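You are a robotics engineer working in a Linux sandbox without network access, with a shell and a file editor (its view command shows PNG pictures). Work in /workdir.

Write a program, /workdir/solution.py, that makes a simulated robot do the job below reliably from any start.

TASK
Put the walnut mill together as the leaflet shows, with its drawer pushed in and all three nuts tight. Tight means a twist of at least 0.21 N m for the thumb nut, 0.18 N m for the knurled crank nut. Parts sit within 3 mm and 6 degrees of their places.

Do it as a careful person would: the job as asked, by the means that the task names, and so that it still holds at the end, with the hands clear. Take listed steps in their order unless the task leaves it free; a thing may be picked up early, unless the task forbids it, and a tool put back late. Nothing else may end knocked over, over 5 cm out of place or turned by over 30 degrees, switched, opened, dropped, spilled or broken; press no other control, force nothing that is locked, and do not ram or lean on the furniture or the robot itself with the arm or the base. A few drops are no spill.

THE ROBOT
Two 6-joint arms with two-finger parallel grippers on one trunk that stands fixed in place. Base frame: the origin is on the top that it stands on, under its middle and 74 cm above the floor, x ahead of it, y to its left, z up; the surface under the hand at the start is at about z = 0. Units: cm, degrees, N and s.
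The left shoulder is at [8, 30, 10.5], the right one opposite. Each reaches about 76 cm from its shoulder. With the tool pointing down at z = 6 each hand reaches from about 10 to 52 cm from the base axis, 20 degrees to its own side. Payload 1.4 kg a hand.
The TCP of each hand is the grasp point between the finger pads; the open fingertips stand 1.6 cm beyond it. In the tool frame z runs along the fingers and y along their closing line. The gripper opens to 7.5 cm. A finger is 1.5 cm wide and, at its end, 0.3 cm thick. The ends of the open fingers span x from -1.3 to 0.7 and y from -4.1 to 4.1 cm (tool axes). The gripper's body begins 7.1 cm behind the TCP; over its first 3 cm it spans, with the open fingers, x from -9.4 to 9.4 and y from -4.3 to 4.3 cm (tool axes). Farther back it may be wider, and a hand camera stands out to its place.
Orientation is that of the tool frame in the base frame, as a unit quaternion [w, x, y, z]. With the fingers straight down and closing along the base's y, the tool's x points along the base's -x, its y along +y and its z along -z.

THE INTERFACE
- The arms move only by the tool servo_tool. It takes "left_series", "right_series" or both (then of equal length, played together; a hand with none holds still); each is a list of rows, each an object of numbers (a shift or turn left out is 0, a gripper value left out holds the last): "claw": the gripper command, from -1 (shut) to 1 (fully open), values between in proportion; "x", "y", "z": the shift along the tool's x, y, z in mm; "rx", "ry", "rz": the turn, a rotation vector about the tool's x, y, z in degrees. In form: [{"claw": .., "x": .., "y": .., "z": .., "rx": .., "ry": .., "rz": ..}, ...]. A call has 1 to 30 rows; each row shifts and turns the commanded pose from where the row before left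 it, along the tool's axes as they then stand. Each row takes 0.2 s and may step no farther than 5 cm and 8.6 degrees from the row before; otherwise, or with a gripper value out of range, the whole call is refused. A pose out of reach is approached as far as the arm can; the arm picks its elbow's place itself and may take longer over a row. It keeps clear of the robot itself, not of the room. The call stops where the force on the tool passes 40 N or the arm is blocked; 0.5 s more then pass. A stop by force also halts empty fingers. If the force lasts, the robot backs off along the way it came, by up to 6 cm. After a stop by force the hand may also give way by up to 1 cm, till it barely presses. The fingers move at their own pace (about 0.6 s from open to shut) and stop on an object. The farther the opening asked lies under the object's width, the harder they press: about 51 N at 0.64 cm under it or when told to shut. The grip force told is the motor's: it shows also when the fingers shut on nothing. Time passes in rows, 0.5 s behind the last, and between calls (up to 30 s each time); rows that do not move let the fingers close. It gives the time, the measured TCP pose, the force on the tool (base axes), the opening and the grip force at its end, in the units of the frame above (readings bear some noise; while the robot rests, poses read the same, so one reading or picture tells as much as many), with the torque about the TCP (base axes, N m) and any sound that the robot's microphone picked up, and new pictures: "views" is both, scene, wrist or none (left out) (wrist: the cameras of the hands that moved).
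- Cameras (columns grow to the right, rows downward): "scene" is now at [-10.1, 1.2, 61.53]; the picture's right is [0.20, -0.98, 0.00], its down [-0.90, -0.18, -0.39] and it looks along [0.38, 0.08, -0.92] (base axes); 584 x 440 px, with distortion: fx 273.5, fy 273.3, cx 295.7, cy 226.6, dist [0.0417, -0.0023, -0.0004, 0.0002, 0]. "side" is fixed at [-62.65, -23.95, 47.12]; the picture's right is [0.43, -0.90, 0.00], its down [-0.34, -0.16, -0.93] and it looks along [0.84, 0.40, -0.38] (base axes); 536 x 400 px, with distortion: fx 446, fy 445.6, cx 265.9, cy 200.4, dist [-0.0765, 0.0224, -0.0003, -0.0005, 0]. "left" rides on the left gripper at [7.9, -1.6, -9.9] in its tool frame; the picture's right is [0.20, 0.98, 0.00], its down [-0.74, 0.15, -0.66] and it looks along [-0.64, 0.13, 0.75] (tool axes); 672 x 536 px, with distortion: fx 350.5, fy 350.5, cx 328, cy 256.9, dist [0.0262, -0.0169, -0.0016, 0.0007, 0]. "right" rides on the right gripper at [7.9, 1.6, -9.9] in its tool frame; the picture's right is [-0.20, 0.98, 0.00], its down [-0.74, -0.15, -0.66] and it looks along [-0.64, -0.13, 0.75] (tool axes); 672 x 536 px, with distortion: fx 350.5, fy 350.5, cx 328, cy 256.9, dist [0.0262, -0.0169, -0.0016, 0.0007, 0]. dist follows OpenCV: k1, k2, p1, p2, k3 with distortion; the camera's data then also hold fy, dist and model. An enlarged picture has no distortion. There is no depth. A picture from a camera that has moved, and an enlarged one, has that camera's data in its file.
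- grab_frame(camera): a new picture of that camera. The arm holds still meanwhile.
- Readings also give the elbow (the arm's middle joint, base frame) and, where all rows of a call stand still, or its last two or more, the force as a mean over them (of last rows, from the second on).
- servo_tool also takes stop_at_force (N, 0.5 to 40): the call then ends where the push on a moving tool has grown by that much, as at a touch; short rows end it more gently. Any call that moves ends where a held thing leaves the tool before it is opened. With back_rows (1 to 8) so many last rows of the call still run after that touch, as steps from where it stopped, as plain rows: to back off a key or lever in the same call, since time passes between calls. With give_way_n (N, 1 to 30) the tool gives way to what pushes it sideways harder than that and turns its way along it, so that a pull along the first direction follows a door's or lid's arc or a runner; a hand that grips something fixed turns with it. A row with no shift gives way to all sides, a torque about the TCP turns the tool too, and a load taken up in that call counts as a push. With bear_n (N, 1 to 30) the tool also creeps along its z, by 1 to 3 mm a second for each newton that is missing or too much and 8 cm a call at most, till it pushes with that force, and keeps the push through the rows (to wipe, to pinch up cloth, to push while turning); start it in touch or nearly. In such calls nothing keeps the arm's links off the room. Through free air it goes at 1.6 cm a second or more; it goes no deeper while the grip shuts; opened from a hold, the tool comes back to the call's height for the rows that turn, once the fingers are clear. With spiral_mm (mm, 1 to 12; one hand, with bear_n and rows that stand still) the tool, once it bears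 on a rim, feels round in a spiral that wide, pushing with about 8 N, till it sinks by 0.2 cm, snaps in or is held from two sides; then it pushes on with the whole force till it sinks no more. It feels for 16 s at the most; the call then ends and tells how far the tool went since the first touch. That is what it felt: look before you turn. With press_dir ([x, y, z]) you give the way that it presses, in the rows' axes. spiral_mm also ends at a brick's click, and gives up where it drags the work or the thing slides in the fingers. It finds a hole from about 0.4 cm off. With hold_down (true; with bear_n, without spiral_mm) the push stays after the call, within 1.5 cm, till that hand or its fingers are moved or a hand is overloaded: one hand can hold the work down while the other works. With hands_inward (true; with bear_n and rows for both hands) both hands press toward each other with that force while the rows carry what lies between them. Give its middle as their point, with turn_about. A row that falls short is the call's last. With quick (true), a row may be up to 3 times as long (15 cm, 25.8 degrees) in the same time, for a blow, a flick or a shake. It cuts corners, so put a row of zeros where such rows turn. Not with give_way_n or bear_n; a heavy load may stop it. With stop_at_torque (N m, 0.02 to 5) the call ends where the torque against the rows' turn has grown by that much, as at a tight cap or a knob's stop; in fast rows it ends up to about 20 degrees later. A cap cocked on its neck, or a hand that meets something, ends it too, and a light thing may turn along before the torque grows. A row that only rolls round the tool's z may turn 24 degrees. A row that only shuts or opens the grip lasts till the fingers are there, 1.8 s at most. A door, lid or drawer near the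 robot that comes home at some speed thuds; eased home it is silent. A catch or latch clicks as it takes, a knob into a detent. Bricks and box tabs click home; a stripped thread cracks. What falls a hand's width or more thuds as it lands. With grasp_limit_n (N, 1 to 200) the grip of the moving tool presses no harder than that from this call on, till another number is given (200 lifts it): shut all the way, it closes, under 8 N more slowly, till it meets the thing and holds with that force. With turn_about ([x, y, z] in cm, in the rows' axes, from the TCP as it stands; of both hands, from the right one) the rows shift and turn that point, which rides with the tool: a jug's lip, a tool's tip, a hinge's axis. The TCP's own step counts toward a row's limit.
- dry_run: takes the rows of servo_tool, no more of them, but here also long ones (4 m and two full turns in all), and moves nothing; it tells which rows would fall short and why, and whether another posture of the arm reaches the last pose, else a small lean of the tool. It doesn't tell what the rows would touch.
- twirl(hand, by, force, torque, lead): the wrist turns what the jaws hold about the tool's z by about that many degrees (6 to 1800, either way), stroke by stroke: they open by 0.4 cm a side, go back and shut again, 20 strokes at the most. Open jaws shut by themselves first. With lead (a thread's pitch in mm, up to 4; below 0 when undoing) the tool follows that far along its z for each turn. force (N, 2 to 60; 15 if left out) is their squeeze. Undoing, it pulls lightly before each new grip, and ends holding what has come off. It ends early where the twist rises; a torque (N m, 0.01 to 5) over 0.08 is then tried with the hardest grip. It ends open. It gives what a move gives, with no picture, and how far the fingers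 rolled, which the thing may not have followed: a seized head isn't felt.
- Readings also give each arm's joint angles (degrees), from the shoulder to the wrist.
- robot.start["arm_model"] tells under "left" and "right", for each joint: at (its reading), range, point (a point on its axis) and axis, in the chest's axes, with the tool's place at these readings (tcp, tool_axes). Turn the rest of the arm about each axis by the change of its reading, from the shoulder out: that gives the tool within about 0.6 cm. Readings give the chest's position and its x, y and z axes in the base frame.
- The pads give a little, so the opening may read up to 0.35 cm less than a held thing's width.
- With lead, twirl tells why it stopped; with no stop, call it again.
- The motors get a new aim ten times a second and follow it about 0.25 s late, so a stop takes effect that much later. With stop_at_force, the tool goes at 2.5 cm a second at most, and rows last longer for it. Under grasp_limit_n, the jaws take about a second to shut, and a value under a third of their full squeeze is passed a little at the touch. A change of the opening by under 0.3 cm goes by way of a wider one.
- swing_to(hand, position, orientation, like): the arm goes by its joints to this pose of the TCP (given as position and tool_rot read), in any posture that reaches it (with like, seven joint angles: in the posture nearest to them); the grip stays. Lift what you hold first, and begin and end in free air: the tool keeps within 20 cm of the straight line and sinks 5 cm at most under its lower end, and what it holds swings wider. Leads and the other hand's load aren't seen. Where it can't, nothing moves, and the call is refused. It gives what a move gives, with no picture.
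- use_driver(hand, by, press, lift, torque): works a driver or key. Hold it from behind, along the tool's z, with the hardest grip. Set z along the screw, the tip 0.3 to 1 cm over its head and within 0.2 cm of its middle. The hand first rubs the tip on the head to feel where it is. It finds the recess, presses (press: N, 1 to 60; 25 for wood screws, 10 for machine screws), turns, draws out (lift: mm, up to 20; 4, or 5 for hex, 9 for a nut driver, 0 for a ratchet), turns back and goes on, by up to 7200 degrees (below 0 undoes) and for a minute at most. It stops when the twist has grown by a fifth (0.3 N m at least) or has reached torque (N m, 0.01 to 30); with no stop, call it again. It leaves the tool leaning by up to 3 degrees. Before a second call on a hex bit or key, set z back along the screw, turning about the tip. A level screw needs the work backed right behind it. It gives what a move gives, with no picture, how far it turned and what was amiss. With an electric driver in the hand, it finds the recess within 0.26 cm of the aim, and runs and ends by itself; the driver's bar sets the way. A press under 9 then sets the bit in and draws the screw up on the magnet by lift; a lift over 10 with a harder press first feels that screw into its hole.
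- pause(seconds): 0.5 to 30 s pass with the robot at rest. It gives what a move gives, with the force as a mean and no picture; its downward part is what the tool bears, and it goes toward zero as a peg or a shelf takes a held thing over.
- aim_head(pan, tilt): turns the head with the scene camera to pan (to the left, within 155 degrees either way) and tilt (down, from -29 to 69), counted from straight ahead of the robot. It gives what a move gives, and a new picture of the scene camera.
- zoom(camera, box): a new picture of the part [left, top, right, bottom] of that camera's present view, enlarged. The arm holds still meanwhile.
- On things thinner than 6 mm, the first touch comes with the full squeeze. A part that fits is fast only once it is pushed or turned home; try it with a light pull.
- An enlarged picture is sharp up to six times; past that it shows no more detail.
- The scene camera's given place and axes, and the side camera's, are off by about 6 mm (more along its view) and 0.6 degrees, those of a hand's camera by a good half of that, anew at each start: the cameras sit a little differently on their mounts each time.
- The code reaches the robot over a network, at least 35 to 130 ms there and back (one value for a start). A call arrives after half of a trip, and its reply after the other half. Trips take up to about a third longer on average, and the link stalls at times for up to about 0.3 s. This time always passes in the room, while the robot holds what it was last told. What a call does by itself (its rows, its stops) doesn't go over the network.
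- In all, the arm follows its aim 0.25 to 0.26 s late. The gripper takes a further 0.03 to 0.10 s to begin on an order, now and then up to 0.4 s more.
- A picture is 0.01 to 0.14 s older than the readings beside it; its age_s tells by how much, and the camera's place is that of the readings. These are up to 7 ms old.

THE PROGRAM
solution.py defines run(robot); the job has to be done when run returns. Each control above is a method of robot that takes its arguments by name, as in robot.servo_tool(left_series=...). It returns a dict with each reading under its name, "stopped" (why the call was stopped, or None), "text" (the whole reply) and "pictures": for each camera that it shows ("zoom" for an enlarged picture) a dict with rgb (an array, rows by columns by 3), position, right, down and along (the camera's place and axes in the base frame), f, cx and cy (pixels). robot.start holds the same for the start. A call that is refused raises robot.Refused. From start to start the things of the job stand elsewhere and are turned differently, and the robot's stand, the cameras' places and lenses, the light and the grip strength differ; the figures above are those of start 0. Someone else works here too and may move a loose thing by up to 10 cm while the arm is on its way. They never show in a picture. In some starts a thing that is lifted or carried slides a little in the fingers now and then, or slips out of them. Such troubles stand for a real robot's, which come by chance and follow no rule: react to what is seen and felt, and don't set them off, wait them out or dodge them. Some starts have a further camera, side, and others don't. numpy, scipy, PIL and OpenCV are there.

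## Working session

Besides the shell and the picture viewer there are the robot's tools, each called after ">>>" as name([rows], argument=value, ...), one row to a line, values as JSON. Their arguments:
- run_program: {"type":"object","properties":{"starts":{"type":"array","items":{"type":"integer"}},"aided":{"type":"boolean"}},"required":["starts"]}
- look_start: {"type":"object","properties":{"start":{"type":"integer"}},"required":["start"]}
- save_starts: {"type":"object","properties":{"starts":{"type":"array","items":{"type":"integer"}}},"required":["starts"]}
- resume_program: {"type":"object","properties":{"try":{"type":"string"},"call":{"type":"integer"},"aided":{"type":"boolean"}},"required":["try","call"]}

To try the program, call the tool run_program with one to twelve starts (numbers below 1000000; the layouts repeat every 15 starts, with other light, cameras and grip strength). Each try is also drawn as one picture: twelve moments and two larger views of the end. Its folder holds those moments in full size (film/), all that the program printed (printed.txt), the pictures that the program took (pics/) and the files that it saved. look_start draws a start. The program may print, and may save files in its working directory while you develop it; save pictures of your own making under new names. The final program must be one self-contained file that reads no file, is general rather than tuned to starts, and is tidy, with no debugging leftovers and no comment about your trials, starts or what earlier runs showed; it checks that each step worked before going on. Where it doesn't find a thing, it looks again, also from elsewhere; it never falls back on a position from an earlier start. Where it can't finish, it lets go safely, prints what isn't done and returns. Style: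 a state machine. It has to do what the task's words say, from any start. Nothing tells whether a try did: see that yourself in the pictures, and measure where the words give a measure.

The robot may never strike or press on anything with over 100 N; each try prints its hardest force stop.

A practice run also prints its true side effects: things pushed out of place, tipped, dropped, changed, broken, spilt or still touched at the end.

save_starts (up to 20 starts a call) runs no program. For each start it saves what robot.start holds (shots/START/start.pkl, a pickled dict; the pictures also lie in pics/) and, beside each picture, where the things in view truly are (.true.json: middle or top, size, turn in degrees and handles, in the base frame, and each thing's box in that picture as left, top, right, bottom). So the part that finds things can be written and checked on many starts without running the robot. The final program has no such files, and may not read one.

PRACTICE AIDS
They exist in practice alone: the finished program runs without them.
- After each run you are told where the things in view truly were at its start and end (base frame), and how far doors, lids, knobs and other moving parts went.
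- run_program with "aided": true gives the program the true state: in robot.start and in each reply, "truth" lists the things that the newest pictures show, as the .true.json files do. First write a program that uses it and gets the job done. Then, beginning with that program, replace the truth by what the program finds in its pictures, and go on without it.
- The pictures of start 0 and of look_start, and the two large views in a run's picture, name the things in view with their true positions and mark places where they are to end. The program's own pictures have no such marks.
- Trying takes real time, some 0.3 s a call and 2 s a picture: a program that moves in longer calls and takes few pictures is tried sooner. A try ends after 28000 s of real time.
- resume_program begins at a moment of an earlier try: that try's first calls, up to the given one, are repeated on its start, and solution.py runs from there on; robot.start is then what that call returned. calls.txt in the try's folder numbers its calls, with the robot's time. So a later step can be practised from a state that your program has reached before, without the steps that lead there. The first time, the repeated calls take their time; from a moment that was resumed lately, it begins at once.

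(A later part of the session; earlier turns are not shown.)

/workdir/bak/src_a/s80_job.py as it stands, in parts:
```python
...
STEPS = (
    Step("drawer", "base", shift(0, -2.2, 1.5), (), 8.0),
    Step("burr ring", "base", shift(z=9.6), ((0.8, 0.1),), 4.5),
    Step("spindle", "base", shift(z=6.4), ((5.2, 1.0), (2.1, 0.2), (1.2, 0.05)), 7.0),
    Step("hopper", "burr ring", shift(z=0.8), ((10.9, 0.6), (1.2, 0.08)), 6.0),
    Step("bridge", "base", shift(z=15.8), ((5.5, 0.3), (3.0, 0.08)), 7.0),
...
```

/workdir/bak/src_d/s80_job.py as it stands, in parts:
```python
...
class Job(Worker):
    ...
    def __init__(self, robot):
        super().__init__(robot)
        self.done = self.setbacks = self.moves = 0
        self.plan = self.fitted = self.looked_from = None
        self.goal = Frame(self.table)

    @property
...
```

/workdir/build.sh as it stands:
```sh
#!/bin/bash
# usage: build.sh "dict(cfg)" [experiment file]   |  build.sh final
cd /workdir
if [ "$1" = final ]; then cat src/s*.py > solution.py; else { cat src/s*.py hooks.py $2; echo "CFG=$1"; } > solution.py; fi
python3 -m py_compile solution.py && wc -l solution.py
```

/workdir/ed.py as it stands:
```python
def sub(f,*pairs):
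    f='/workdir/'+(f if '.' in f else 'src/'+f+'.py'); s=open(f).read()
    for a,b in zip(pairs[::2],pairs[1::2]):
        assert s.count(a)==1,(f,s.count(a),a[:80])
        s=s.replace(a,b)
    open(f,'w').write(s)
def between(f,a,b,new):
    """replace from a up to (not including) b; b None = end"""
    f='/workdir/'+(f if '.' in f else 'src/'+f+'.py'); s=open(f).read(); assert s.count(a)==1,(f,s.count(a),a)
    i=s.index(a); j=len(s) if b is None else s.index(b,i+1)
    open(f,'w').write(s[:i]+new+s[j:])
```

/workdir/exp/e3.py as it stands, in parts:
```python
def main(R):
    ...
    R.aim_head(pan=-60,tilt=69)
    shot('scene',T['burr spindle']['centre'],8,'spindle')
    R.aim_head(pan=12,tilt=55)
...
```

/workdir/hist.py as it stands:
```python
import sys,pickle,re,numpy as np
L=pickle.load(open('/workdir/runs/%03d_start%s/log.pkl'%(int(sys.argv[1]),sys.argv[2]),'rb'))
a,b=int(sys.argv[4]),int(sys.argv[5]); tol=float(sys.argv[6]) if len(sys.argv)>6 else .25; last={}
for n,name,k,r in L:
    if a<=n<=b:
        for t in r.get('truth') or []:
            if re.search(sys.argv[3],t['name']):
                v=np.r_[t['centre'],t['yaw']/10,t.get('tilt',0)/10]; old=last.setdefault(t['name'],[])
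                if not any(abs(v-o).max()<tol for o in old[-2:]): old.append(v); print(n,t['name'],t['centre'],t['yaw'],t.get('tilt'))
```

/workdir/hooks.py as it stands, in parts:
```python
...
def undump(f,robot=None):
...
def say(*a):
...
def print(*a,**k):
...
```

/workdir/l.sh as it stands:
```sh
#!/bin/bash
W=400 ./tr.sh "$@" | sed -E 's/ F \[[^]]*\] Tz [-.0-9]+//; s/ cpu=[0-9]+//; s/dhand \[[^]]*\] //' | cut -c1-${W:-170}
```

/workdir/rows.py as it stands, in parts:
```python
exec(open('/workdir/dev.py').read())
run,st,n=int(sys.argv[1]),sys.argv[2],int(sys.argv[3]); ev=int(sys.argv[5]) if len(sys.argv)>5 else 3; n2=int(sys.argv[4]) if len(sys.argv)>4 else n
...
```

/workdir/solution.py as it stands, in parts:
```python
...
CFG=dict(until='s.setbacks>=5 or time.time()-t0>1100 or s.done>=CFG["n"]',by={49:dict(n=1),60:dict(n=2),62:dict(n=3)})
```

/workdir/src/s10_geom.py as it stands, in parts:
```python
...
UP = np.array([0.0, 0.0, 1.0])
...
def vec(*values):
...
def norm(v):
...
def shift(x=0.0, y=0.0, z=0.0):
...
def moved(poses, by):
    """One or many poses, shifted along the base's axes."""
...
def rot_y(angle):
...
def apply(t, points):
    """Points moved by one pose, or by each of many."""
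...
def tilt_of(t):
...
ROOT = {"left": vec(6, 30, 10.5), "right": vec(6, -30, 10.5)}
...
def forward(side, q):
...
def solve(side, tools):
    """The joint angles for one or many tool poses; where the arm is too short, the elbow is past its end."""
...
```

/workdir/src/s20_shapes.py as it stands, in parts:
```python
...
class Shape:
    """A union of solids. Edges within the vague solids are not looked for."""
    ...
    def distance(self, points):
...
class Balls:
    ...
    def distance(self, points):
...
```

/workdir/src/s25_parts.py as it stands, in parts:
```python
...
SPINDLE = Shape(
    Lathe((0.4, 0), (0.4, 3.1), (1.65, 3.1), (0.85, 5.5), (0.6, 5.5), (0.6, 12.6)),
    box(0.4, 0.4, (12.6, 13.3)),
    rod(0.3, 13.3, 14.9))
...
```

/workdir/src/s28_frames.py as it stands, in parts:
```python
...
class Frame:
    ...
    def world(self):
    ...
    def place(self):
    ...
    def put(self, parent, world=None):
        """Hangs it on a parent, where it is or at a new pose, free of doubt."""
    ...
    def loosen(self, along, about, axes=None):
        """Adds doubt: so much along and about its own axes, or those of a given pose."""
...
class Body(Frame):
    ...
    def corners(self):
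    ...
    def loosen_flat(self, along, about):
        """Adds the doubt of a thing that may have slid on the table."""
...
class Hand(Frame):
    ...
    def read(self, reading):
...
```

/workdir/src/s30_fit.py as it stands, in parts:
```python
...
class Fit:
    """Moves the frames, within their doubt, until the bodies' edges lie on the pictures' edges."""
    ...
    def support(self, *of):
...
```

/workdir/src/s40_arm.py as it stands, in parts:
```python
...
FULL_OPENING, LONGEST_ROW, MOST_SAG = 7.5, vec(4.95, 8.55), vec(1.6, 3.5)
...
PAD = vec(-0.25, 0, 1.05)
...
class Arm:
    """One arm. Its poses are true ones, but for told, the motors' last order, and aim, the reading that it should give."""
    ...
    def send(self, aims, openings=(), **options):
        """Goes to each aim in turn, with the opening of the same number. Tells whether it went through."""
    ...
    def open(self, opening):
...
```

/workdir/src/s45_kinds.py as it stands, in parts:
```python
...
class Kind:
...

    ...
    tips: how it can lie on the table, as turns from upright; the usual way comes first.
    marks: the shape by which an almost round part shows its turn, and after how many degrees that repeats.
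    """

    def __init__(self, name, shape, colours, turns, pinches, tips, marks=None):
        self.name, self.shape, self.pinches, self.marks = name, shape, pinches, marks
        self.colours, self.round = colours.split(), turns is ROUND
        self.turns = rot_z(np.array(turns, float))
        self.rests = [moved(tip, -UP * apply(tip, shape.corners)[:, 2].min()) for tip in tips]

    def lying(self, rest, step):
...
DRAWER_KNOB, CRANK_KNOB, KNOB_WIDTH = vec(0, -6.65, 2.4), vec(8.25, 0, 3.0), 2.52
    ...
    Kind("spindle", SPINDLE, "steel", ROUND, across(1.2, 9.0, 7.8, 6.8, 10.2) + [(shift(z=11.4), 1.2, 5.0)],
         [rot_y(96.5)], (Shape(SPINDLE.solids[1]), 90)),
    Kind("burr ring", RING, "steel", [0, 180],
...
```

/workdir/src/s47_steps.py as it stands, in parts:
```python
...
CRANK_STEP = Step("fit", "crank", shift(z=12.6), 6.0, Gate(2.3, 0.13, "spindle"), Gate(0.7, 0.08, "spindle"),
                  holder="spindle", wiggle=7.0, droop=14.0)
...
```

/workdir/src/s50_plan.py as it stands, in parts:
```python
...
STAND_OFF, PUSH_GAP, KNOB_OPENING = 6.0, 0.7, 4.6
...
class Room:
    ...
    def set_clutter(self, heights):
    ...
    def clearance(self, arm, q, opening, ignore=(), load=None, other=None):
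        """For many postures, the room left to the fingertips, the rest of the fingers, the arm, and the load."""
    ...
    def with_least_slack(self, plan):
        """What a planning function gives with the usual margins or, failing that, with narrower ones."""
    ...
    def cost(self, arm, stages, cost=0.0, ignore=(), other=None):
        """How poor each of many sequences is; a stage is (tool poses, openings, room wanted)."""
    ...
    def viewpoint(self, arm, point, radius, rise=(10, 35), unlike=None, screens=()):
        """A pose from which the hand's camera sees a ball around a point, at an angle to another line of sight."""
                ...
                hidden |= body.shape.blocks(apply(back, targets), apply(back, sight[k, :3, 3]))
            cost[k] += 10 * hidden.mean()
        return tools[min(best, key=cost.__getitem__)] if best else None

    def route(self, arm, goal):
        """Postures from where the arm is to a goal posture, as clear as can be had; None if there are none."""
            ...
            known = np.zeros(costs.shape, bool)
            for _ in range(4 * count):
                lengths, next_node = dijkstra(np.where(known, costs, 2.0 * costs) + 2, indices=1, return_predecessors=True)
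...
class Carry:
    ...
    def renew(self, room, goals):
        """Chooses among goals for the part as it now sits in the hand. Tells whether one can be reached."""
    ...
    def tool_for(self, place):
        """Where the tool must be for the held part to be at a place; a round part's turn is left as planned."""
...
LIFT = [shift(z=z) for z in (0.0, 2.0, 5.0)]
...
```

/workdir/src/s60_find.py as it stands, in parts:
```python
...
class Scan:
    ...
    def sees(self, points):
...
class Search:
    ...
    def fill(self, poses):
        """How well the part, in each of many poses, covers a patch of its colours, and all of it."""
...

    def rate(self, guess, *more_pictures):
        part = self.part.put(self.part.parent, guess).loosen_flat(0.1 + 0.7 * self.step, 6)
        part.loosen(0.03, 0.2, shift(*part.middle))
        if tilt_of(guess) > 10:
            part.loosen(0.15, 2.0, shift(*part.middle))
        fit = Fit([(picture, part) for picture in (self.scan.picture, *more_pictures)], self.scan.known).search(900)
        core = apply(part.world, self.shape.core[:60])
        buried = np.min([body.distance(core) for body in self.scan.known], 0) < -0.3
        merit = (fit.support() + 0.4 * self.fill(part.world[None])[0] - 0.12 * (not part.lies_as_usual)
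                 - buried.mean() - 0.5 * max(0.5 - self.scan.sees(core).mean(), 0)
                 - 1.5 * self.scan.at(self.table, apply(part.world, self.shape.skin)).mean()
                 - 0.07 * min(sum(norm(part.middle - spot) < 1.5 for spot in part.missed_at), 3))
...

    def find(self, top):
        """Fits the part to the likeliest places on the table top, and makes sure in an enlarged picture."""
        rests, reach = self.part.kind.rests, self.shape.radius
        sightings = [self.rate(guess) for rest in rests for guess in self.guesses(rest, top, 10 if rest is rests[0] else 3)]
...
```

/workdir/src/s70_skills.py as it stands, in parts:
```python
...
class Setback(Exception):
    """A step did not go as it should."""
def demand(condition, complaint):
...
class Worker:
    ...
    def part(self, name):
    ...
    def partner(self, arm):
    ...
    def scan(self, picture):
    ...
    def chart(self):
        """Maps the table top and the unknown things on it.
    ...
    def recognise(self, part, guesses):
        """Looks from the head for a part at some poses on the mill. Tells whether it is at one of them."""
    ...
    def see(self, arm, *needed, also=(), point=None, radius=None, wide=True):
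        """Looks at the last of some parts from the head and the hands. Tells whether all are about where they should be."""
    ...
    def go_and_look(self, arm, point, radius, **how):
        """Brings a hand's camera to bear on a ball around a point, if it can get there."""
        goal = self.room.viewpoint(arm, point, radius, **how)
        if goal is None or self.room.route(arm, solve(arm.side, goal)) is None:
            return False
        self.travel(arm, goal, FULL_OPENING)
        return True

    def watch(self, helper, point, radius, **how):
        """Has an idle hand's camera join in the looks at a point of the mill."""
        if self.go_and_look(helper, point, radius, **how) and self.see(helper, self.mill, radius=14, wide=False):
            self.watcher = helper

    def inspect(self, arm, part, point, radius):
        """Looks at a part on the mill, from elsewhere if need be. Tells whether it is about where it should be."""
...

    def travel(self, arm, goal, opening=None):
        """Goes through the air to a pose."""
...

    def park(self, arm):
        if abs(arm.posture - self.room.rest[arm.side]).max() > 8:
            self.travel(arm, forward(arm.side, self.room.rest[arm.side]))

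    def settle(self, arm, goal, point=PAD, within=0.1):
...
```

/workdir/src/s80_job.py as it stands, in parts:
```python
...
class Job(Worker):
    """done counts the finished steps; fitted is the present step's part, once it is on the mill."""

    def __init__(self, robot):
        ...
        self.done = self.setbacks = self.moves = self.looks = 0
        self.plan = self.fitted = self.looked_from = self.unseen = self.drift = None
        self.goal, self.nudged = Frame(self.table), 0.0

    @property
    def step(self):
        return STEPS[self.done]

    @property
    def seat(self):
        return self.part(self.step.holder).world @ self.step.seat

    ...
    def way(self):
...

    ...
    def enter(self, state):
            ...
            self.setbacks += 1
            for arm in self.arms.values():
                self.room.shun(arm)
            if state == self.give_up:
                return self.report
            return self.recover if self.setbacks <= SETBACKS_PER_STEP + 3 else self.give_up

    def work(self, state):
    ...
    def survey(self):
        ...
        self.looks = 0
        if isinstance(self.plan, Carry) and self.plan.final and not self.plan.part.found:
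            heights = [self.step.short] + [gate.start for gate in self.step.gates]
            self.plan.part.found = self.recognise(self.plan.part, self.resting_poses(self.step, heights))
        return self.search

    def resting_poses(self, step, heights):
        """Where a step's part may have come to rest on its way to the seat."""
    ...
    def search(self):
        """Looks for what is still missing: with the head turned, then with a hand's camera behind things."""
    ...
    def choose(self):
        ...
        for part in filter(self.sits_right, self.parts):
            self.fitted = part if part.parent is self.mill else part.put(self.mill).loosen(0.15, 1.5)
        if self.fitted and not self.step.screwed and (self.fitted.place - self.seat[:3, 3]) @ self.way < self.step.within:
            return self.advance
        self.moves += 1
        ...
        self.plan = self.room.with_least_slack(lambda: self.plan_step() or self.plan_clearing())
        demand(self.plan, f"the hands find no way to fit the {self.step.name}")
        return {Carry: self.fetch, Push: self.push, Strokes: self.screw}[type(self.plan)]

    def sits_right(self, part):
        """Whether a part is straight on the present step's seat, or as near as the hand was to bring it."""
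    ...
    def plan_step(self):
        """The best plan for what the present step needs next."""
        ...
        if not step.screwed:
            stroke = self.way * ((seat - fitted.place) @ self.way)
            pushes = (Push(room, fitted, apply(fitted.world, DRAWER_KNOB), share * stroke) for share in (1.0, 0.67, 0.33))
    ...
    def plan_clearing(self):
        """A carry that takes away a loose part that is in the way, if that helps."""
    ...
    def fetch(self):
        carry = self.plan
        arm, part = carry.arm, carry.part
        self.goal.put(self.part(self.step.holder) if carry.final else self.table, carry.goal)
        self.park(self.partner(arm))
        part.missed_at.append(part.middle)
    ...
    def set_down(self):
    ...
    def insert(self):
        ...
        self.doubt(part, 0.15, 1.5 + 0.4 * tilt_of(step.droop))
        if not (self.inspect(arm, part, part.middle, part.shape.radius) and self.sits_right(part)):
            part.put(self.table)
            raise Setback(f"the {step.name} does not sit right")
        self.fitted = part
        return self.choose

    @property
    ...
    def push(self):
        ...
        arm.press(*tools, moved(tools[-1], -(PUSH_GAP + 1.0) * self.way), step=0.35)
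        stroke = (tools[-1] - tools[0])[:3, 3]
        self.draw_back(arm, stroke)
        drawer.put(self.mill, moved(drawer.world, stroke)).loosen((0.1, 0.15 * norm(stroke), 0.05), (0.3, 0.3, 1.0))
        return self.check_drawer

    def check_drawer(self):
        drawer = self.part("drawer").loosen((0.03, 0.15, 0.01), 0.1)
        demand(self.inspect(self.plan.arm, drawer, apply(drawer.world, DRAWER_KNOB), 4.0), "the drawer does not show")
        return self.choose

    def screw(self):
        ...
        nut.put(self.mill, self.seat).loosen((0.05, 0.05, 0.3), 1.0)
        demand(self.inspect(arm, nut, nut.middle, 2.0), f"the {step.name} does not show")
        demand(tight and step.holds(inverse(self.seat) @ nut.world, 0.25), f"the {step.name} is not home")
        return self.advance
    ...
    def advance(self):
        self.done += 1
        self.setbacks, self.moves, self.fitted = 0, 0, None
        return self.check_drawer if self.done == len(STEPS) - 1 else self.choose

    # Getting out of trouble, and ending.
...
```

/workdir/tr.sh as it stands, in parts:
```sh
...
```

```bash
cd /workdir && export OMP_NUM_THREADS=1; cat > /tmp/a.py <<'E'
exec(open('/workdir/dev.py').read())
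import resource
s,_=undump('runs/035_start62/ck/0259_fetch.pkl'); s.room.set_clutter(s.room.heights)
p=s.part('spindle')
for c,yaw,tilt in eval(sys.argv[1]):
    p.put(s.table,truth_pose(dict(name='burr spindle',centre=c,yaw=yaw,tilt=tilt)))
    print('low',p.corners[:,2].min(),s.part('block').distance(apply(p.world,p.shape.skin)).min(),p.lies_as_usual)
    t0=time.time()
    c=s.room.with_least_slack(lambda: s.plan_step() or s.plan_clearing())
    print(time.time()-t0,resource.getrusage(0).ru_maxrss>>10,c and (c.part.kind.name,c.arm.side,c.cost,c.final,apply(c.grip,PAD)),flush=True)
E
timeout 550 python3 /tmp/a.py "[([42.8,-27.3,3.0],171,72),([42.8,-27.3,3.0],171,108)]" > /tmp/o1 & timeout 550 python3 /tmp/a.py "[([44,-28,1.2],171,96)]" > /tmp/o2; wait; cat /tmp/o1 /tmp/o2
```

```text
low 0.08653282258197537 0.24003781378269196 True
9.641461849212646 251 ('spindle', 'right', np.float64(4.622780423002673), True, array([0. , 0. , 7.8]))
low 0.41250643701809686 -1.2905247211456299 True
36.76659870147705 251 ('spindle', 'right', np.float64(12.77290998245166), False, array([-0. ,  0. ,  6.8]))
low 0.0137376878566422 -0.7088073492050171 True
42.267205476760864 251 ('spindle', 'right', np.float64(12.637037740432726), False, array([0. , 0. , 6.8]))
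```

```bash
cd /workdir && cat > /tmp/e.py <<'E'
from ed import *
# propped spindle
sub('s45_kinds',
"""    marks: the shape by which an almost round part shows its turn, and after how many degrees that repeats.
    \"\"\"

    def __init__(self, name, shape, colours, turns, pinches, tips, marks=None):""",
"""    marks: the shape by which an almost round part shows its turn, and after how many degrees that repeats.
    slants: how it can lie with one end propped on another thing.
    \"\"\"

    def __init__(self, name, shape, colours, turns, pinches, tips, marks=None, slants=()):""",
"""        self.rests = [moved(tip, -UP * apply(tip, shape.corners)[:, 2].min()) for tip in tips]
""",
"""        self.rests, self.slants = ([moved(tip, -UP * apply(tip, shape.corners)[:, 2].min()) for tip in some]
                                   for some in (tips, slants))
""",
"[rot_y(96.5)], (Shape(SPINDLE.solids[1]), 90)),","[rot_y(96.5)], (Shape(SPINDLE.solids[1]), 90), rot_y(vec(84, 72, 60, 108))),")
sub('s60_find',
"""    def rate(self, guess, *more_pictures):
        part = self.part.put(self.part.parent, guess).loosen_flat(0.1 + 0.7 * self.step, 6)
        part.loosen(0.03, 0.2, shift(*part.middle))
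        if tilt_of(guess) > 10:
            part.loosen(0.15, 2.0, shift(*part.middle))
        fit = Fit([(picture, part) for picture in (self.scan.picture, *more_pictures)], self.scan.known).search(900)
        core = apply(part.world, self.shape.core[:60])
        buried = np.min([body.distance(core) for body in self.scan.known], 0) < -0.3
        merit = (fit.support() + 0.4 * self.fill(part.world[None])[0] - 0.12 * (not part.lies_as_usual)
                 - buried.mean() - 0.5 * max(0.5 - self.scan.sees(core).mean(), 0)
""",
"""    def rate(self, guess, *more_pictures):
        part = self.part.put(self.part.parent, guess).loosen_flat(0.1 + 0.7 * self.step, 6)
        propped = min(abs(tilt_of(guess) - tilt_of(rest)) for rest in part.kind.rests) > 8
        part.loosen(*(0.5, 4.0) if propped else (0.15, 2.0) if tilt_of(guess) > 10 else (0.03, 0.2), shift(*part.middle))
        fit = Fit([(picture, part) for picture in (self.scan.picture, *more_pictures)], self.scan.known).search(900)
        core = apply(part.world, self.shape.core[:60])
        room = np.min([body.distance(core) for body in self.scan.known], 0)
        merit = (fit.support() + 0.4 * self.fill(part.world[None])[0] - 0.12 * (not part.lies_as_usual)
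                 - np.mean(room < -0.3) - 0.1 * propped * np.clip(room.min() - 0.5, 0.3, 2)
                 - 0.5 * max(0.5 - self.scan.sees(core).mean(), 0)
""",
"rests, reach = self.part.kind.rests, self.shape.radius","rests, reach = self.part.kind.rests + self.part.kind.slants, self.shape.radius")
# watcher
sub('s50_plan',
"""            cost[k] += 10 * hidden.mean()
""",
"""            direct = np.linspace(arm.posture, solve(arm.side, tools[k]), 9)[1:-1]
            cost[k] += 10 * hidden.mean() + 4 * np.mean(self.clearance(arm, direct, arm.width, other=other).min(1) < 1) ** 0.5
""",
"for _ in range(4 * count):","for _ in range(100 + count):")
sub('s70_skills',
"""        goal = self.room.viewpoint(arm, point, radius, **how)
        if goal is None or self.room.route(arm, solve(arm.side, goal)) is None:
            return False
        self.travel(arm, goal, FULL_OPENING)
        return True
""",
"""        goal = self.room.viewpoint(arm, point, radius, **how)
        try:
            demand(goal is not None, "there is no place to look from")
            self.travel(arm, goal, FULL_OPENING)
        except Setback:
            self.park(arm)
            return False
        return True
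""",
"""    def park(self, arm):
        if abs(arm.posture - self.room.rest[arm.side]).max() > 8:
            self.travel(arm, forward(arm.side, self.room.rest[arm.side]))
""",
"""    def park(self, *arms):
        \"\"\"Brings some arms, or else both, to their rests.\"\"\"
        for arm in arms or self.arms.values():
            if abs(arm.posture - self.room.rest[arm.side]).max() > 8:
                self.travel(arm, forward(arm.side, self.room.rest[arm.side]))
""")
between('s70_skills',"    def inspect(self","    def travel(self","")
sub('s80_job',
'''"""done counts the finished steps; fitted is the present step's part, once it is on the mill."""''',
'''"""done counts the finished steps.

    brought is the present step's part from when it leaves for the mill; fitted is the same, once it sits there.
    """''',
"self.plan = self.fitted = self.looked_from","self.plan = self.brought = self.fitted = self.looked_from",
"""        for arm in self.arms.values():
            self.park(arm)
        crank = self.part("crank")
        if crank.parent is self.mill:
            self.recognise(crank, self.resting_poses(CRANK_STEP, [0.0]))""",
"""        self.park()
        crank = self.part("crank")
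        if crank.parent is self.mill:
            self.recognise(crank, self.resting_poses(CRANK_STEP, [0.0]))""",
"""        if isinstance(self.plan, Carry) and self.plan.final and not self.plan.part.found:
            heights = [self.step.short] + [gate.start for gate in self.step.gates]
            self.plan.part.found = self.recognise(self.plan.part, self.resting_poses(self.step, heights))
""",
"""        if self.brought and not self.brought.found:
            heights = [self.step.short] + [gate.start for gate in self.step.gates]
            self.brought.found = self.recognise(self.brought, self.resting_poses(self.step, heights))
""",
"""            for arm in self.arms.values():
                self.park(arm)
            self.chart()
            demand(self.mill.found, "the mill is not to be seen")
            return self.choose
""",
"""            self.park()
            self.chart()
            demand(self.mill.found, "the mill is not to be seen")
            return self.check if self.fitted else self.choose
""",
"""            self.fitted = part if part.parent is self.mill else part.put(self.mill).loosen(0.15, 1.5)
        if self.fitted and not self.step.screwed and (self.fitted.place - self.seat[:3, 3]) @ self.way < self.step.within:
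""",
"""            self.brought = self.fitted = part if part.parent is self.mill else part.put(self.mill).loosen(0.15, 1.5)
        if self.fitted and not self.step.screwed and self.stands_out < self.step.within:
""",
"""        demand(self.plan, f"the hands find no way to fit the {self.step.name}")
""",
"""        if not self.plan:
            for part in self.candidates:
                part.missed_at.append(part.middle)
            raise Setback(f"the hands find no way to fit the {self.step.name}")
""",
"""    @property
    def candidates(self):""",
"""    @property
    def stands_out(self):
        return max((self.fitted.place - self.seat[:3, 3]) @ self.way, 0.0)

    @property
    def candidates(self):""",
"stroke = self.way * ((seat - fitted.place) @ self.way)","stroke = -self.stands_out * self.way",
"""        arm, part = carry.arm, carry.part
        self.travel(arm, carry.tool_for(LIFT[-1] @ self.goal.world))
""",
"""        arm, part, self.brought = carry.arm, carry.part, None
        self.travel(arm, carry.tool_for(LIFT[-1] @ self.goal.world))
""",
"""        arm, part = carry.arm, carry.part
        self.travel(arm, carry.tool_for(step.moves""",
"""        arm, part, self.brought = carry.arm, carry.part, carry.part
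        self.travel(arm, carry.tool_for(step.moves""",
"""        if not (self.inspect(arm, part, part.middle, part.shape.radius) and self.sits_right(part)):
            part.put(self.table)
            raise Setback(f"the {step.name} does not sit right")
        self.fitted = part
        return self.choose
""",
"""        self.inspect(part, None, arm, self.partner(arm))
        return self.choose

    def inspect(self, part, *helpers):
        \"\"\"Makes sure that a part sits right. Each helper is an arm that goes to look, or None to look as the arms stand.\"\"\"
        point, radius = (part.middle, part.shape.radius) if self.step.way[2] else (apply(part.world, DRAWER_KNOB), 4.0)
        for helper in helpers:
            if helper:
                self.park(self.partner(helper))
                if not self.go_and_look(helper, point, radius, rise=(15, 55), screens=[self.mill]):
                    continue
            if self.see(helper or self.plan.arm, self.mill, part, point=point, radius=radius + 3) and self.sits_right(part):
                self.fitted = part
                return
        self.fitted = None
        part.put(self.table)
        raise Setback(f"the {part.kind.name} does not sit right")

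    def check(self):
        \"\"\"Finds how far a part that is pushed or screwed home has got.\"\"\"
        part, step = self.fitted, self.step
        self.park()
        self.recognise(part, self.resting_poses(step, np.arange(0, 1.5 * step.short, 0.7)))
        part.put(self.mill, moved(self.seat, self.stands_out * self.way)).loosen(0.06 + 0.25 * abs(step.way), 0.7)
        self.inspect(part, *sorted(self.arms.values(), key=lambda arm: -ROOT[arm.side] @ self.way), None)
        return self.choose
""",
"""        stroke = (tools[-1] - tools[0])[:3, 3]
        self.draw_back(arm, stroke)
        drawer.put(self.mill, moved(drawer.world, stroke)).loosen((0.1, 0.15 * norm(stroke), 0.05), (0.3, 0.3, 1.0))
        return self.check_drawer

    def check_drawer(self):
        drawer = self.part("drawer").loosen((0.03, 0.15, 0.01), 0.1)
        demand(self.inspect(self.plan.arm, drawer, apply(drawer.world, DRAWER_KNOB), 4.0), "the drawer does not show")
        return self.choose
""",
"""        gone = (apply(tools[0], PAD) - arm.pad) @ self.way - PUSH_GAP
        drawer.put(self.mill, moved(drawer.world, -np.clip(gone, 0, self.stands_out) * self.way))
        self.draw_back(arm, -self.way)
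        return self.check
""",
"""        demand(self.inspect(arm, nut, nut.middle, 2.0), f"the {step.name} does not show")
""",
"""        self.inspect(nut, None, arm, partner)
""",
"""        self.setbacks, self.moves, self.fitted = 0, 0, None
        return self.check_drawer if self.done == len(STEPS) - 1 else self.choose
""",
"""        self.setbacks = self.moves = 0
        self.brought = self.fitted = self.part("drawer") if self.done == len(STEPS) - 1 else None
        return self.check if self.fitted else self.choose
""",
"""        for arm in self.arms.values():
            self.park(arm)
        return self.report
""","""        self.park()
        return self.report
""")
E
PYTHONPATH=. python3 /tmp/e.py; grep -n "self.plan.arm" src/s80_job.py | head -20
```

```text
279:            if self.see(helper or self.plan.arm, self.mill, part, point=point, radius=radius + 3) and self.sits_right(part):
310:        demand(self.see(self.plan.arm, self.mill, self.part(step.holder), self.plan.part, also=guides,
329:                self.plan.arm.press(end, moved(end, -0.4 * UP - 0.3 * self.way))
334:        arm, part, way = self.plan.arm, self.plan.part, self.way
371:        arm, mill, tools = self.plan.arm, self.mill, self.plan.tools
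388:        arm, drawer, tools = self.plan.arm, self.fitted, self.plan.tools
```

```bash
cd /workdir && cat > /tmp/e.py <<'E'
from ed import *
sub('s80_job',
"""        for helper in helpers:
            if helper:
                self.park(self.partner(helper))
                if not self.go_and_look(helper, point, radius, rise=(15, 55), screens=[self.mill]):
                    continue
            if self.see(helper or self.plan.arm, self.mill, part, point=point, radius=radius + 3) and self.sits_right(part):
""","""        for helper in helpers:
            arm = helper or next(filter(None, helpers))
            if helper:
                self.park(self.partner(arm))
                if not self.go_and_look(arm, point, radius, rise=(15, 55), screens=[self.mill]):
                    continue
            if self.see(arm, self.mill, part, point=point, radius=radius + 3) and self.sits_right(part):
""")
E
PYTHONPATH=. python3 /tmp/e.py
cat > exp/drop.py <<'E'
def _patch():
    ins=Job.insert; done=set(); rng=np.random.default_rng(int(os.getcwd().split('start')[-1]) if 'start' in os.getcwd() else 0)
    def insert(s):
        arm=s.plan.arm
        if s.done in CFG.get('drop',()) and s.done not in done:
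            done.add(s.done); send=Arm.send
            def once(a,aims,openings=(),**k):
                Arm.send=send; n=int(rng.uniform(.15,1)*(len(aims)-4)); say('DROP',n,len(aims),aims[n][:3,3])
                return send(a,aims,[None]*n+[min(a.width+1.5,7.5),None,None,0.0],**k)
            Arm.send=once
        if s.done==2 and CFG.get('prop') and 'p' not in done:
            done.add('p'); c=s.plan; p=c.part; b=s.part('block')
            g=truth_pose(dict(name='burr spindle',centre=[*(b.place[:2]+(1.7,-5.1)),3.2],yaw=171,tilt=72))
            c.sway,c.moves=None,LIFT; say('PROP',c.renew(s.room,[g])); s.goal.put(s.table,c.goal)
            with suppress(Setback): s.set_down()
            p.found=False; raise Setback('propped')
        return ins(s)
    Job.insert=insert
    psh=Job.push
    def push(s):
        if CFG.get('nopush') and 'd' not in done:
            done.add('d'); s.fitted.put(s.mill,s.seat); return s.check
        return psh(s)
    Job.push=push
    def screw(s): s.fitted.put(s.mill).loosen(.03,.3); return s.advance
    Job.screw=screw
_patch()
E
./build.sh "dict(skip=(8,),until='s.setbacks>=7 or time.time()-t0>2300',by={77:dict(prop=1,first=1,drop=(5,6,9)),75:dict(nopush=1,drop=(1,3,4,10)),66:dict(drop=(0,2,5,9),skip=(6,7,8)),69:dict(first=1,drop=(1,3,4,6,10),skip=(7,8))})" exp/drop.py; cp -r src bak/src_m
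```

```text
2987 solution.py
```

>>> run_program(starts=[77,75,66,69], aided=true)

```text
start 77: the program ran to its end; ended at 1496 s after 941 calls; force stops 0; side effects: mill top nut is still touched; picture: runs/036_start77/film.png
truly, at the start (base frame, cm): walnut mill base middle [17.1, -5.4, 9.4], turned -67.0 degrees; nut drawer middle [28.5, 16.9, 2.3], turned -94.0 degrees; burr ring middle [35.1, 37.9, 1.0], turned 146.0 degrees; burr spindle middle [46.2, -25.3, 1.2], turned 160.0 degrees; mill hopper middle [43.3, 4.5, 2.7], turned -32.0 degrees; bridge bar middle [19.7, -37.8, 0.5], turned -90.0 degrees; brass bushing middle [13.8, 13.6, 1.1], turned -138.0 degrees; mill crank middle [47.4, -42.1, 2.2], turned -117.0 degrees; thumb nut middle [32.6, -20.8, 0.7], turned 65.0 degrees; thumb nut middle [20.8, -49.0, 0.7], turned -134.0 degrees; knurled crank nut middle [17.3, 8.2, 0.7], turned 73.0 degrees; spindle block middle [41.1, -22.2, 1.5], turned -92.0 degrees; cinnamon tin middle [57.0, 40.0, 6.4], turned -79.0 degrees; bag of walnuts middle [57.0, -53.0, 9.5], turned -102.0 degrees; leaflet middle [61.7, -5.3, 13.3], turned -90.0 degrees
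truly, at the end (base frame, cm): walnut mill base middle [17.1, -5.4, 9.4], turned -67.0 degrees; nut drawer middle [37.9, -2.6, 2.3], turned -90.0 degrees; burr ring middle [19.3, -4.4, 10.8], turned 113.0 degrees; burr spindle middle [19.4, -4.3, 14.1], turned 136.0 degrees; mill hopper middle [19.3, -4.3, 13.3], turned -67.0 degrees; bridge bar middle [19.3, -4.4, 16.5], turned 113.0 degrees; brass bushing middle [19.3, -4.3, 17.2], turned 9.0 degrees; mill crank middle [22.6, -7.0, 21.3], turned -45.0 degrees; thumb nut middle [17.2, 0.5, 17.7], turned 25.0 degrees; thumb nut middle [21.4, -9.3, 18.4], turned 31.0 degrees; knurled crank nut middle [17.0, 8.3, 5.1], turned 72.0 degrees; spindle block middle [41.1, -22.1, 1.5], turned -92.0 degrees; bag of walnuts middle [57.0, -53.0, 9.5], turned -102.0 degrees
insert: propped
insert: the bushing or the mill is not where it was
insert: the thumb nut or the mill is not where it was
insert: the thumb nut does not sit right
insert: the thumb nut does not sit right
insert: the thumb nut does not sit right
insert: the thumb nut does not sit right
fetch: the thumb nut is not in the hand
insert: the crank or the mill is not where it was
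until 10 2320

start 75: the program ran to its end; ended at 1481 s after 972 calls; force stops 0; side effects: none; picture: runs/036_start75/film.png
truly, at the start (base frame, cm): walnut mill base middle [28.7, 10.0, 9.4], turned -131.0 degrees; nut drawer middle [49.1, 19.0, 2.3], turned -114.0 degrees; burr ring middle [41.8, 46.5, 1.0], turned 126.0 degrees; burr spindle middle [-7.0, -9.9, 1.2], turned 51.0 degrees; mill hopper middle [45.5, 36.1, 2.7], turned -45.0 degrees; bridge bar middle [15.1, -19.8, 0.5], turned -7.0 degrees; brass bushing middle [41.6, 0.4, 1.1], turned -69.0 degrees; mill crank middle [5.5, -5.6, 2.2], turned -136.0 degrees; thumb nut middle [16.4, 20.4, 0.7], turned 61.0 degrees; thumb nut middle [33.5, -5.9, 0.7], turned -134.0 degrees; knurled crank nut middle [30.6, 34.2, 0.7], turned 67.0 degrees; bag of walnuts middle [17.0, -42.4, 9.5], turned -147.0 degrees; spindle block middle [26.5, -9.5, 1.5], turned -135.0 degrees; leaflet middle [59.3, -2.9, 13.3], turned -138.0 degrees; cinnamon tin middle [82.7, 23.3, 6.4], turned -124.0 degrees
truly, at the end (base frame, cm): walnut mill base middle [28.7, 10.0, 9.4], turned -131.0 degrees; nut drawer middle [28.8, 9.8, 3.9], turned -131.0 degrees; burr ring middle [30.6, 8.3, 10.8], turned 48.0 degrees; burr spindle middle [30.6, 8.2, 14.1], turned -164.0 degrees; mill hopper middle [30.6, 8.2, 13.3], turned -94.0 degrees; bridge bar middle [30.6, 8.2, 16.5], turned 49.0 degrees; brass bushing middle [30.6, 8.1, 17.2], turned -68.0 degrees; mill crank middle [31.9, 3.7, 20.4], turned -74.0 degrees; thumb nut middle [27.1, 4.3, 18.4], turned 41.0 degrees; thumb nut middle [34.1, 12.3, 18.4], turned 151.0 degrees; knurled crank nut middle [-41.9, -22.8, 1.3], turned -139.0 degrees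; bag of walnuts middle [17.0, -42.4, 9.5], turned -147.0 degrees
insert: the burr ring or the mill is not where it was
set_down: the right arm finds no clear way
insert: the hopper or the mill is not where it was
insert: the bridge or the mill is not where it was
fetch: the fingers met something beside the crank
insert: the crank nut or the mill is not where it was
choose: no crank nut is to be seen
fetch: the crank nut is not where it was
fetch: the fingers missed the crank nut
until 10 2301

start 66: the program ran to its end; ended at 1280 s after 806 calls; force stops 0; side effects: none; picture: runs/036_start66/film.png
truly, at the start (base frame, cm): walnut mill base middle [31.3, 20.0, 9.4], turned -98.0 degrees; nut drawer middle [41.4, 41.1, 2.3], turned -65.0 degrees; burr ring middle [67.6, 32.4, 1.0], turned 18.0 degrees; burr spindle middle [30.0, -12.0, 1.2], turned 74.0 degrees; mill hopper middle [72.9, 18.8, 2.7], turned -107.0 degrees; bridge bar middle [22.3, -11.8, 0.5], turned 124.0 degrees; brass bushing middle [49.8, 52.5, 1.1], turned 42.0 degrees; mill crank middle [32.0, -28.8, 2.2], turned 46.0 degrees; thumb nut middle [45.8, 9.4, 0.7], turned 124.0 degrees; thumb nut middle [15.9, 8.6, 0.7], turned 63.0 degrees; knurled crank nut middle [34.3, -0.4, 0.7], turned 93.0 degrees; bag of walnuts middle [20.5, -38.9, 9.5], turned -147.0 degrees; spindle block middle [30.1, -6.0, 1.5], turned -135.0 degrees; leaflet middle [57.4, -9.5, 13.3], turned -135.0 degrees; tea tin middle [2.5, -59.8, 5.8], turned -124.0 degrees
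truly, at the end (base frame, cm): walnut mill base middle [31.3, 20.0, 9.4], turned -98.0 degrees; nut drawer middle [31.5, 19.9, 3.9], turned -98.0 degrees; burr ring middle [33.8, 19.7, 10.8], turned -98.0 degrees; burr spindle middle [33.8, 19.6, 14.1], turned 105.0 degrees; mill hopper middle [33.8, 19.8, 13.3], turned -106.0 degrees; bridge bar middle [33.7, 19.6, 16.5], turned 83.0 degrees; brass bushing middle [33.8, 19.5, 17.2], turned -144.0 degrees; mill crank middle [35.0, 15.1, 20.4], turned -76.0 degrees; thumb nut middle [46.5, 9.5, 0.7], turned -95.0 degrees; thumb nut middle [15.9, 8.6, 0.7], turned 63.0 degrees; knurled crank nut middle [33.8, 19.4, 21.3], turned 120.0 degrees; bag of walnuts middle [20.5, -38.9, 9.5], turned -147.0 degrees; spindle block middle [30.0, -6.0, 1.5], turned -135.0 degrees; leaflet middle [57.4, -9.5, 13.3], turned -135.0 degrees
insert: the drawer or the mill is not where it was
fetch: the drawer is not where it was
insert: the spindle or the mill is not where it was
insert: the bushing or the mill is not where it was
insert: the crank or the mill is not where it was
The mill is put together.

start 69: the program ran to its end; ended at 1308 s after 883 calls; force stops 0; side effects: mill burr was dropped, not set down; mill hopper was dropped, not set down; mill bridge was dropped, not set down; picture: runs/036_start69/film.png
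truly, at the start (base frame, cm): walnut mill base middle [30.5, 10.0, 9.4], turned 50.0 degrees; nut drawer middle [51.9, 21.6, 2.3], turned 123.0 degrees; burr ring middle [57.9, 37.0, 1.0], turned 133.0 degrees; burr spindle middle [15.5, 17.6, 1.2], turned 142.0 degrees; mill hopper middle [66.4, 27.6, 2.7], turned -37.0 degrees; bridge bar middle [20.8, -22.4, 0.5], turned -101.0 degrees; brass bushing middle [47.1, 34.8, 1.1], turned -161.0 degrees; mill crank middle [8.5, -7.1, 2.2], turned -81.0 degrees; thumb nut middle [9.4, 2.7, 0.7], turned -143.0 degrees; thumb nut middle [-2.8, -10.4, 0.7], turned 122.0 degrees; knurled crank nut middle [18.8, 2.3, 0.7], turned 33.0 degrees; bag of walnuts middle [17.0, -42.4, 9.5], turned -147.0 degrees; spindle block middle [26.5, -9.5, 1.5], turned -135.0 degrees; leaflet middle [55.3, -7.4, 13.3], turned -128.0 degrees; cinnamon tin middle [82.7, 23.3, 6.4], turned -124.0 degrees
truly, at the end (base frame, cm): walnut mill base middle [30.5, 10.0, 9.4], turned 50.0 degrees; nut drawer middle [30.4, 10.2, 3.9], turned 50.0 degrees; burr ring middle [28.6, 11.7, 10.8], turned 49.0 degrees; burr spindle middle [28.7, 11.6, 14.1], turned 66.0 degrees; mill hopper middle [28.6, 11.7, 13.3], turned -47.0 degrees; bridge bar middle [28.7, 11.6, 16.5], turned -130.0 degrees; brass bushing middle [28.8, 11.6, 17.2], turned 134.0 degrees; mill crank middle [33.0, 9.8, 20.5], turned -24.0 degrees; thumb nut middle [30.6, 10.4, 13.2], turned -99.0 degrees; thumb nut middle [32.0, 15.7, 18.4], turned 124.0 degrees; knurled crank nut middle [28.9, 11.6, 21.3], turned -149.0 degrees; bag of walnuts middle [17.0, -42.4, 9.5], turned -147.0 degrees
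insert: the burr ring sits badly in the hand
insert: the hopper or the mill is not where it was
insert: the bridge or the mill is not where it was
insert: the thumb nut or the mill is not where it was
insert: the crank nut or the mill is not where it was
check: the drawer does not sit right
The mill is put together.
```

```bash
cd /workdir; ./l.sh 36 77 'STATE (fetch|set_d|survey)|PRINT|FIND|DROP|PROP|CRASH' 100 | cut -c1-175; python3 hist.py 36 77 'thumb nut' 400 999 1.0 | awk '$6+0>0.8 || $NF>20' | head -50
```

```text
112 STATE set_down spindle t=300 mem=467 
125 STATE fetch spindle t=346 mem=467 spindle right cost 3.4 final True w 1.2 pad [. . 9.] q [-11. 11. 132. 60. -24. 44.] -> [85. -35. 141. 21. 44. 28.]
137 PROP True
139 PRINT insert: propped
142 STATE survey spindle t=384 mem=467 
154 FIND spindle True pre .93 ['0.95/0.71 e23.8 T97'] [22.46 -23.15 1.12]
160 STATE fetch spindle t=436 mem=486 spindle right cost 7.2 final True w 1.2 pad [. -. 9.] q [-14. 12. 131. 60. -24. 41.] -> [85. -35. 141. 21. 44. 28.]
206 STATE fetch hopper t=543 mem=486 hopper right cost 2.6 final True w .3 pad [-3.9 1.42 4.95] q [37. 21. 110. 4. -35. -29.] -> [85. -27. 130. 30. 32. 27.]
250 STATE fetch bridge t=691 mem=486 bridge right cost 10.2 final False w 3.0 pad [-4.2 . .95] q [-39. -20. 144. 46. 12. 49.] -> [44. 44. 66. 55. -4. -15.]
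263 STATE set_down bridge t=723 mem=486 
276 STATE fetch bridge t=758 mem=486 bridge left cost 2.3 final True w 3.0 pad [. -. .95] q [-36. 37. 80. 59. 30. 83.] -> [-69. 2. 93. 56. -1. -2.]
332 STATE fetch bushing t=889 mem=486 bushing left cost 2.5 final True w 2.6 pad [-. . 1.98] q [-47. -20. 144. 56. 30. 89.] -> [-69. 2. 90. 58. -1. -2.]
345 DROP 17 26 [23.12 4.67 24.43]
354 PRINT insert: the bushing or the mill is not where it was
357 STATE survey bushing t=942 mem=486 
371 FIND bushing True pre .95 ['0.96/0.80 e20.5 T87'] [34.2 11.45 1.16]
377 STATE fetch bushing t=991 mem=522 drawer left cost .8 final False w 1.15 pad [-1.5 -4.03 3.3] q [-17. -16. 138. 50. 29. 74.] -> [-42. 20. 102. 37. 22. 44.]
390 STATE set_down bushing t=1020 mem=522 
402 STATE fetch bushing t=1053 mem=522 bushing left cost 5.6 final True w 2.6 pad [-. -. 1.98] q [-28. 34. 86. 66. 3. -23.] -> [-70. -31. 150. -19. -4. -1.]
459 STATE fetch thumb nut t=1201 mem=522 thumb nut right cost 1.3 final True w 2.96 pad [. -. 1.1] q [21. -14. 146. 14. 3. 6.] -> [50. -24. 113. 57. -8. -11.]
472 DROP 7 16 [27.6 -12.74 23.36]
480 PRINT insert: the thumb nut or the mill is not where it was
483 STATE survey thumb nut t=1262 mem=522 
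496 FIND thumb nut True pre 1.02 ['1.08/0.76 e13.7 T0'] [44.94 -14.89 .69]
502 STATE fetch thumb nut t=1306 mem=551 thumb nut right cost 3.4 final True w 2.96 pad [-. -. 1.1] q [-38. -24. 153. 20. 26. 37.] -> [41. -24. 114. 59. -26. -35.]
540 STATE fetch thumb nut t=1430 mem=551 thumb nut left cost 3.4 final True w 2.96 pad [. -. 1.1] q [-46. 50. 63. 29. 13. 16.] -> [-79. -13. 106. 55. -26. -35.]
597 PRINT insert: the thumb nut does not sit right
597 STATE survey thumb nut t=1576 mem=551 
615 STATE fetch thumb nut t=1605 mem=552 thumb nut left cost 1.2 final True w 2.96 pad [. . 1.1] q [-81. -27. 126. 32. -28. -22.] -> [-82. -27. 125. 33. -28. -23.]
671 PRINT insert: the thumb nut does not sit right
671 STATE survey thumb nut t=1715 mem=552 
688 STATE fetch thumb nut t=1742 mem=566 thumb nut left cost 1.1 final True w 2.96 pad [. -. 1.1] q [-79. -29. 128. 30. -21. -17.] -> [-82. -27. 125. 33. -29. -23.]
733 PRINT insert: the thumb nut does not sit right
733 STATE survey thumb nut t=1836 mem=566 
750 STATE fetch thumb nut t=1866 mem=567 thumb nut left cost 1.0 final True w 2.96 pad [. -. 1.1] q [-78. -25. 122. 37. -21. -20.] -> [-80. -24. 120. 39. -25. -24.]
793 PRINT insert: the thumb nut does not sit right
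793 STATE survey thumb nut t=1967 mem=567 
810 STATE fetch thumb nut t=1999 mem=568 thumb nut left cost 1.1 final True w 2.96 pad [. . 1.1] q [-81. -27. 126. 33. -27. -23.] -> [-82. -27. 125. 33. -28. -23.]
821 PRINT fetch: the thumb nut is not in the hand
824 STATE survey thumb nut t=2023 mem=568 
835 FIND thumb nut False pre .00 [] 
842 STATE fetch crank t=2051 mem=568 crank right cost 6.1 final True w 2.52 pad [8.25 . 3.] q [-9. 18. 114. 17. 42. 47.] -> [63. -21. 107. 56. 35. 37.]
854 DROP 8 28 [43.17 -24.44 15.41]
861 PRINT insert: the crank or the mill is not where it was
864 STATE survey crank t=2097 mem=568 
877 FIND crank True pre .99 ['0.97/0.80 e26.9 T84'] [37.56 -17.06 1.59]
883 STATE fetch crank t=2152 mem=568 crank right cost 12.0 final True w 2.52 pad [8.25 . 3.] q [4. 2. 129. 31. -14. 49.] -> [17. -44. 148. -5. -56. -7.]
927 STATE fetch crank nut t=2286 mem=568 crank nut left cost 4.6 final True w 2.54 pad [-. -. 1.1] q [-46. -20. 151. 24. 33. 48.] -> [-77. -1. 89. 59. -24. -34.]
941 PRINT until 10 2320
470 thumb nut [32.5, -21.0, 5.2] 64.0 0
473 thumb nut [45.3, -15.5, 0.7] 50.0 180
512 thumb nut [20.7, -48.9, 5.2] -133.0 1
513 thumb nut [45.3, -15.5, 0.7] 50.0 180
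515 thumb nut [21.8, -9.5, 21.8] 37.0 2
523 thumb nut [21.5, -9.3, 20.4] 37.0 1
524 thumb nut [45.3, -15.5, 0.7] 50.0 180
531 thumb nut [21.6, -9.3, 19.4] 37.0 1
534 thumb nut [21.5, -9.3, 18.4] 37.0 0
535 thumb nut [45.3, -15.5, 0.7] 50.0 180
556 thumb nut [45.2, -15.7, 4.0] 49.0 179
556 thumb nut [21.5, -9.3, 18.4] 37.0 0
560 thumb nut [17.1, 0.2, 22.4] 14.0 180
569 thumb nut [17.2, 0.6, 20.8] 16.0 180
569 thumb nut [21.5, -9.3, 18.4] 37.0 0
578 thumb nut [17.3, 0.6, 19.4] 17.0 180
579 thumb nut [17.3, 0.5, 18.3] 17.0 179
579 thumb nut [21.5, -9.3, 18.4] 37.0 0
625 thumb nut [17.3, 0.4, 22.7] 20.0 177
636 thumb nut [17.1, 0.4, 20.8] 21.0 180
636 thumb nut [21.5, -9.3, 18.4] 37.0 0
643 thumb nut [17.1, 0.3, 19.6] 22.0 180
653 thumb nut [17.2, 0.4, 18.6] 22.0 179
653 thumb nut [21.5, -9.3, 18.4] 37.0 0
698 thumb nut [17.3, 0.3, 22.4] 21.0 179
709 thumb nut [17.1, 0.5, 20.8] 28.0 178
709 thumb nut [21.5, -9.3, 18.4] 37.0 0
715 thumb nut [17.2, 0.5, 19.5] 27.0 179
716 thumb nut [17.2, 0.5, 18.3] 28.0 179
716 thumb nut [21.5, -9.3, 18.4] 37.0 0
760 thumb nut [17.2, 0.3, 22.5] 24.0 178
771 thumb nut [17.2, 0.6, 20.8] 27.0 180
771 thumb nut [21.5, -9.3, 18.4] 37.0 0
776 thumb nut [17.2, 0.5, 19.4] 27.0 179
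777 thumb nut [17.2, 0.5, 18.2] 27.0 179
777 thumb nut [21.5, -9.3, 18.4] 37.0 0
```

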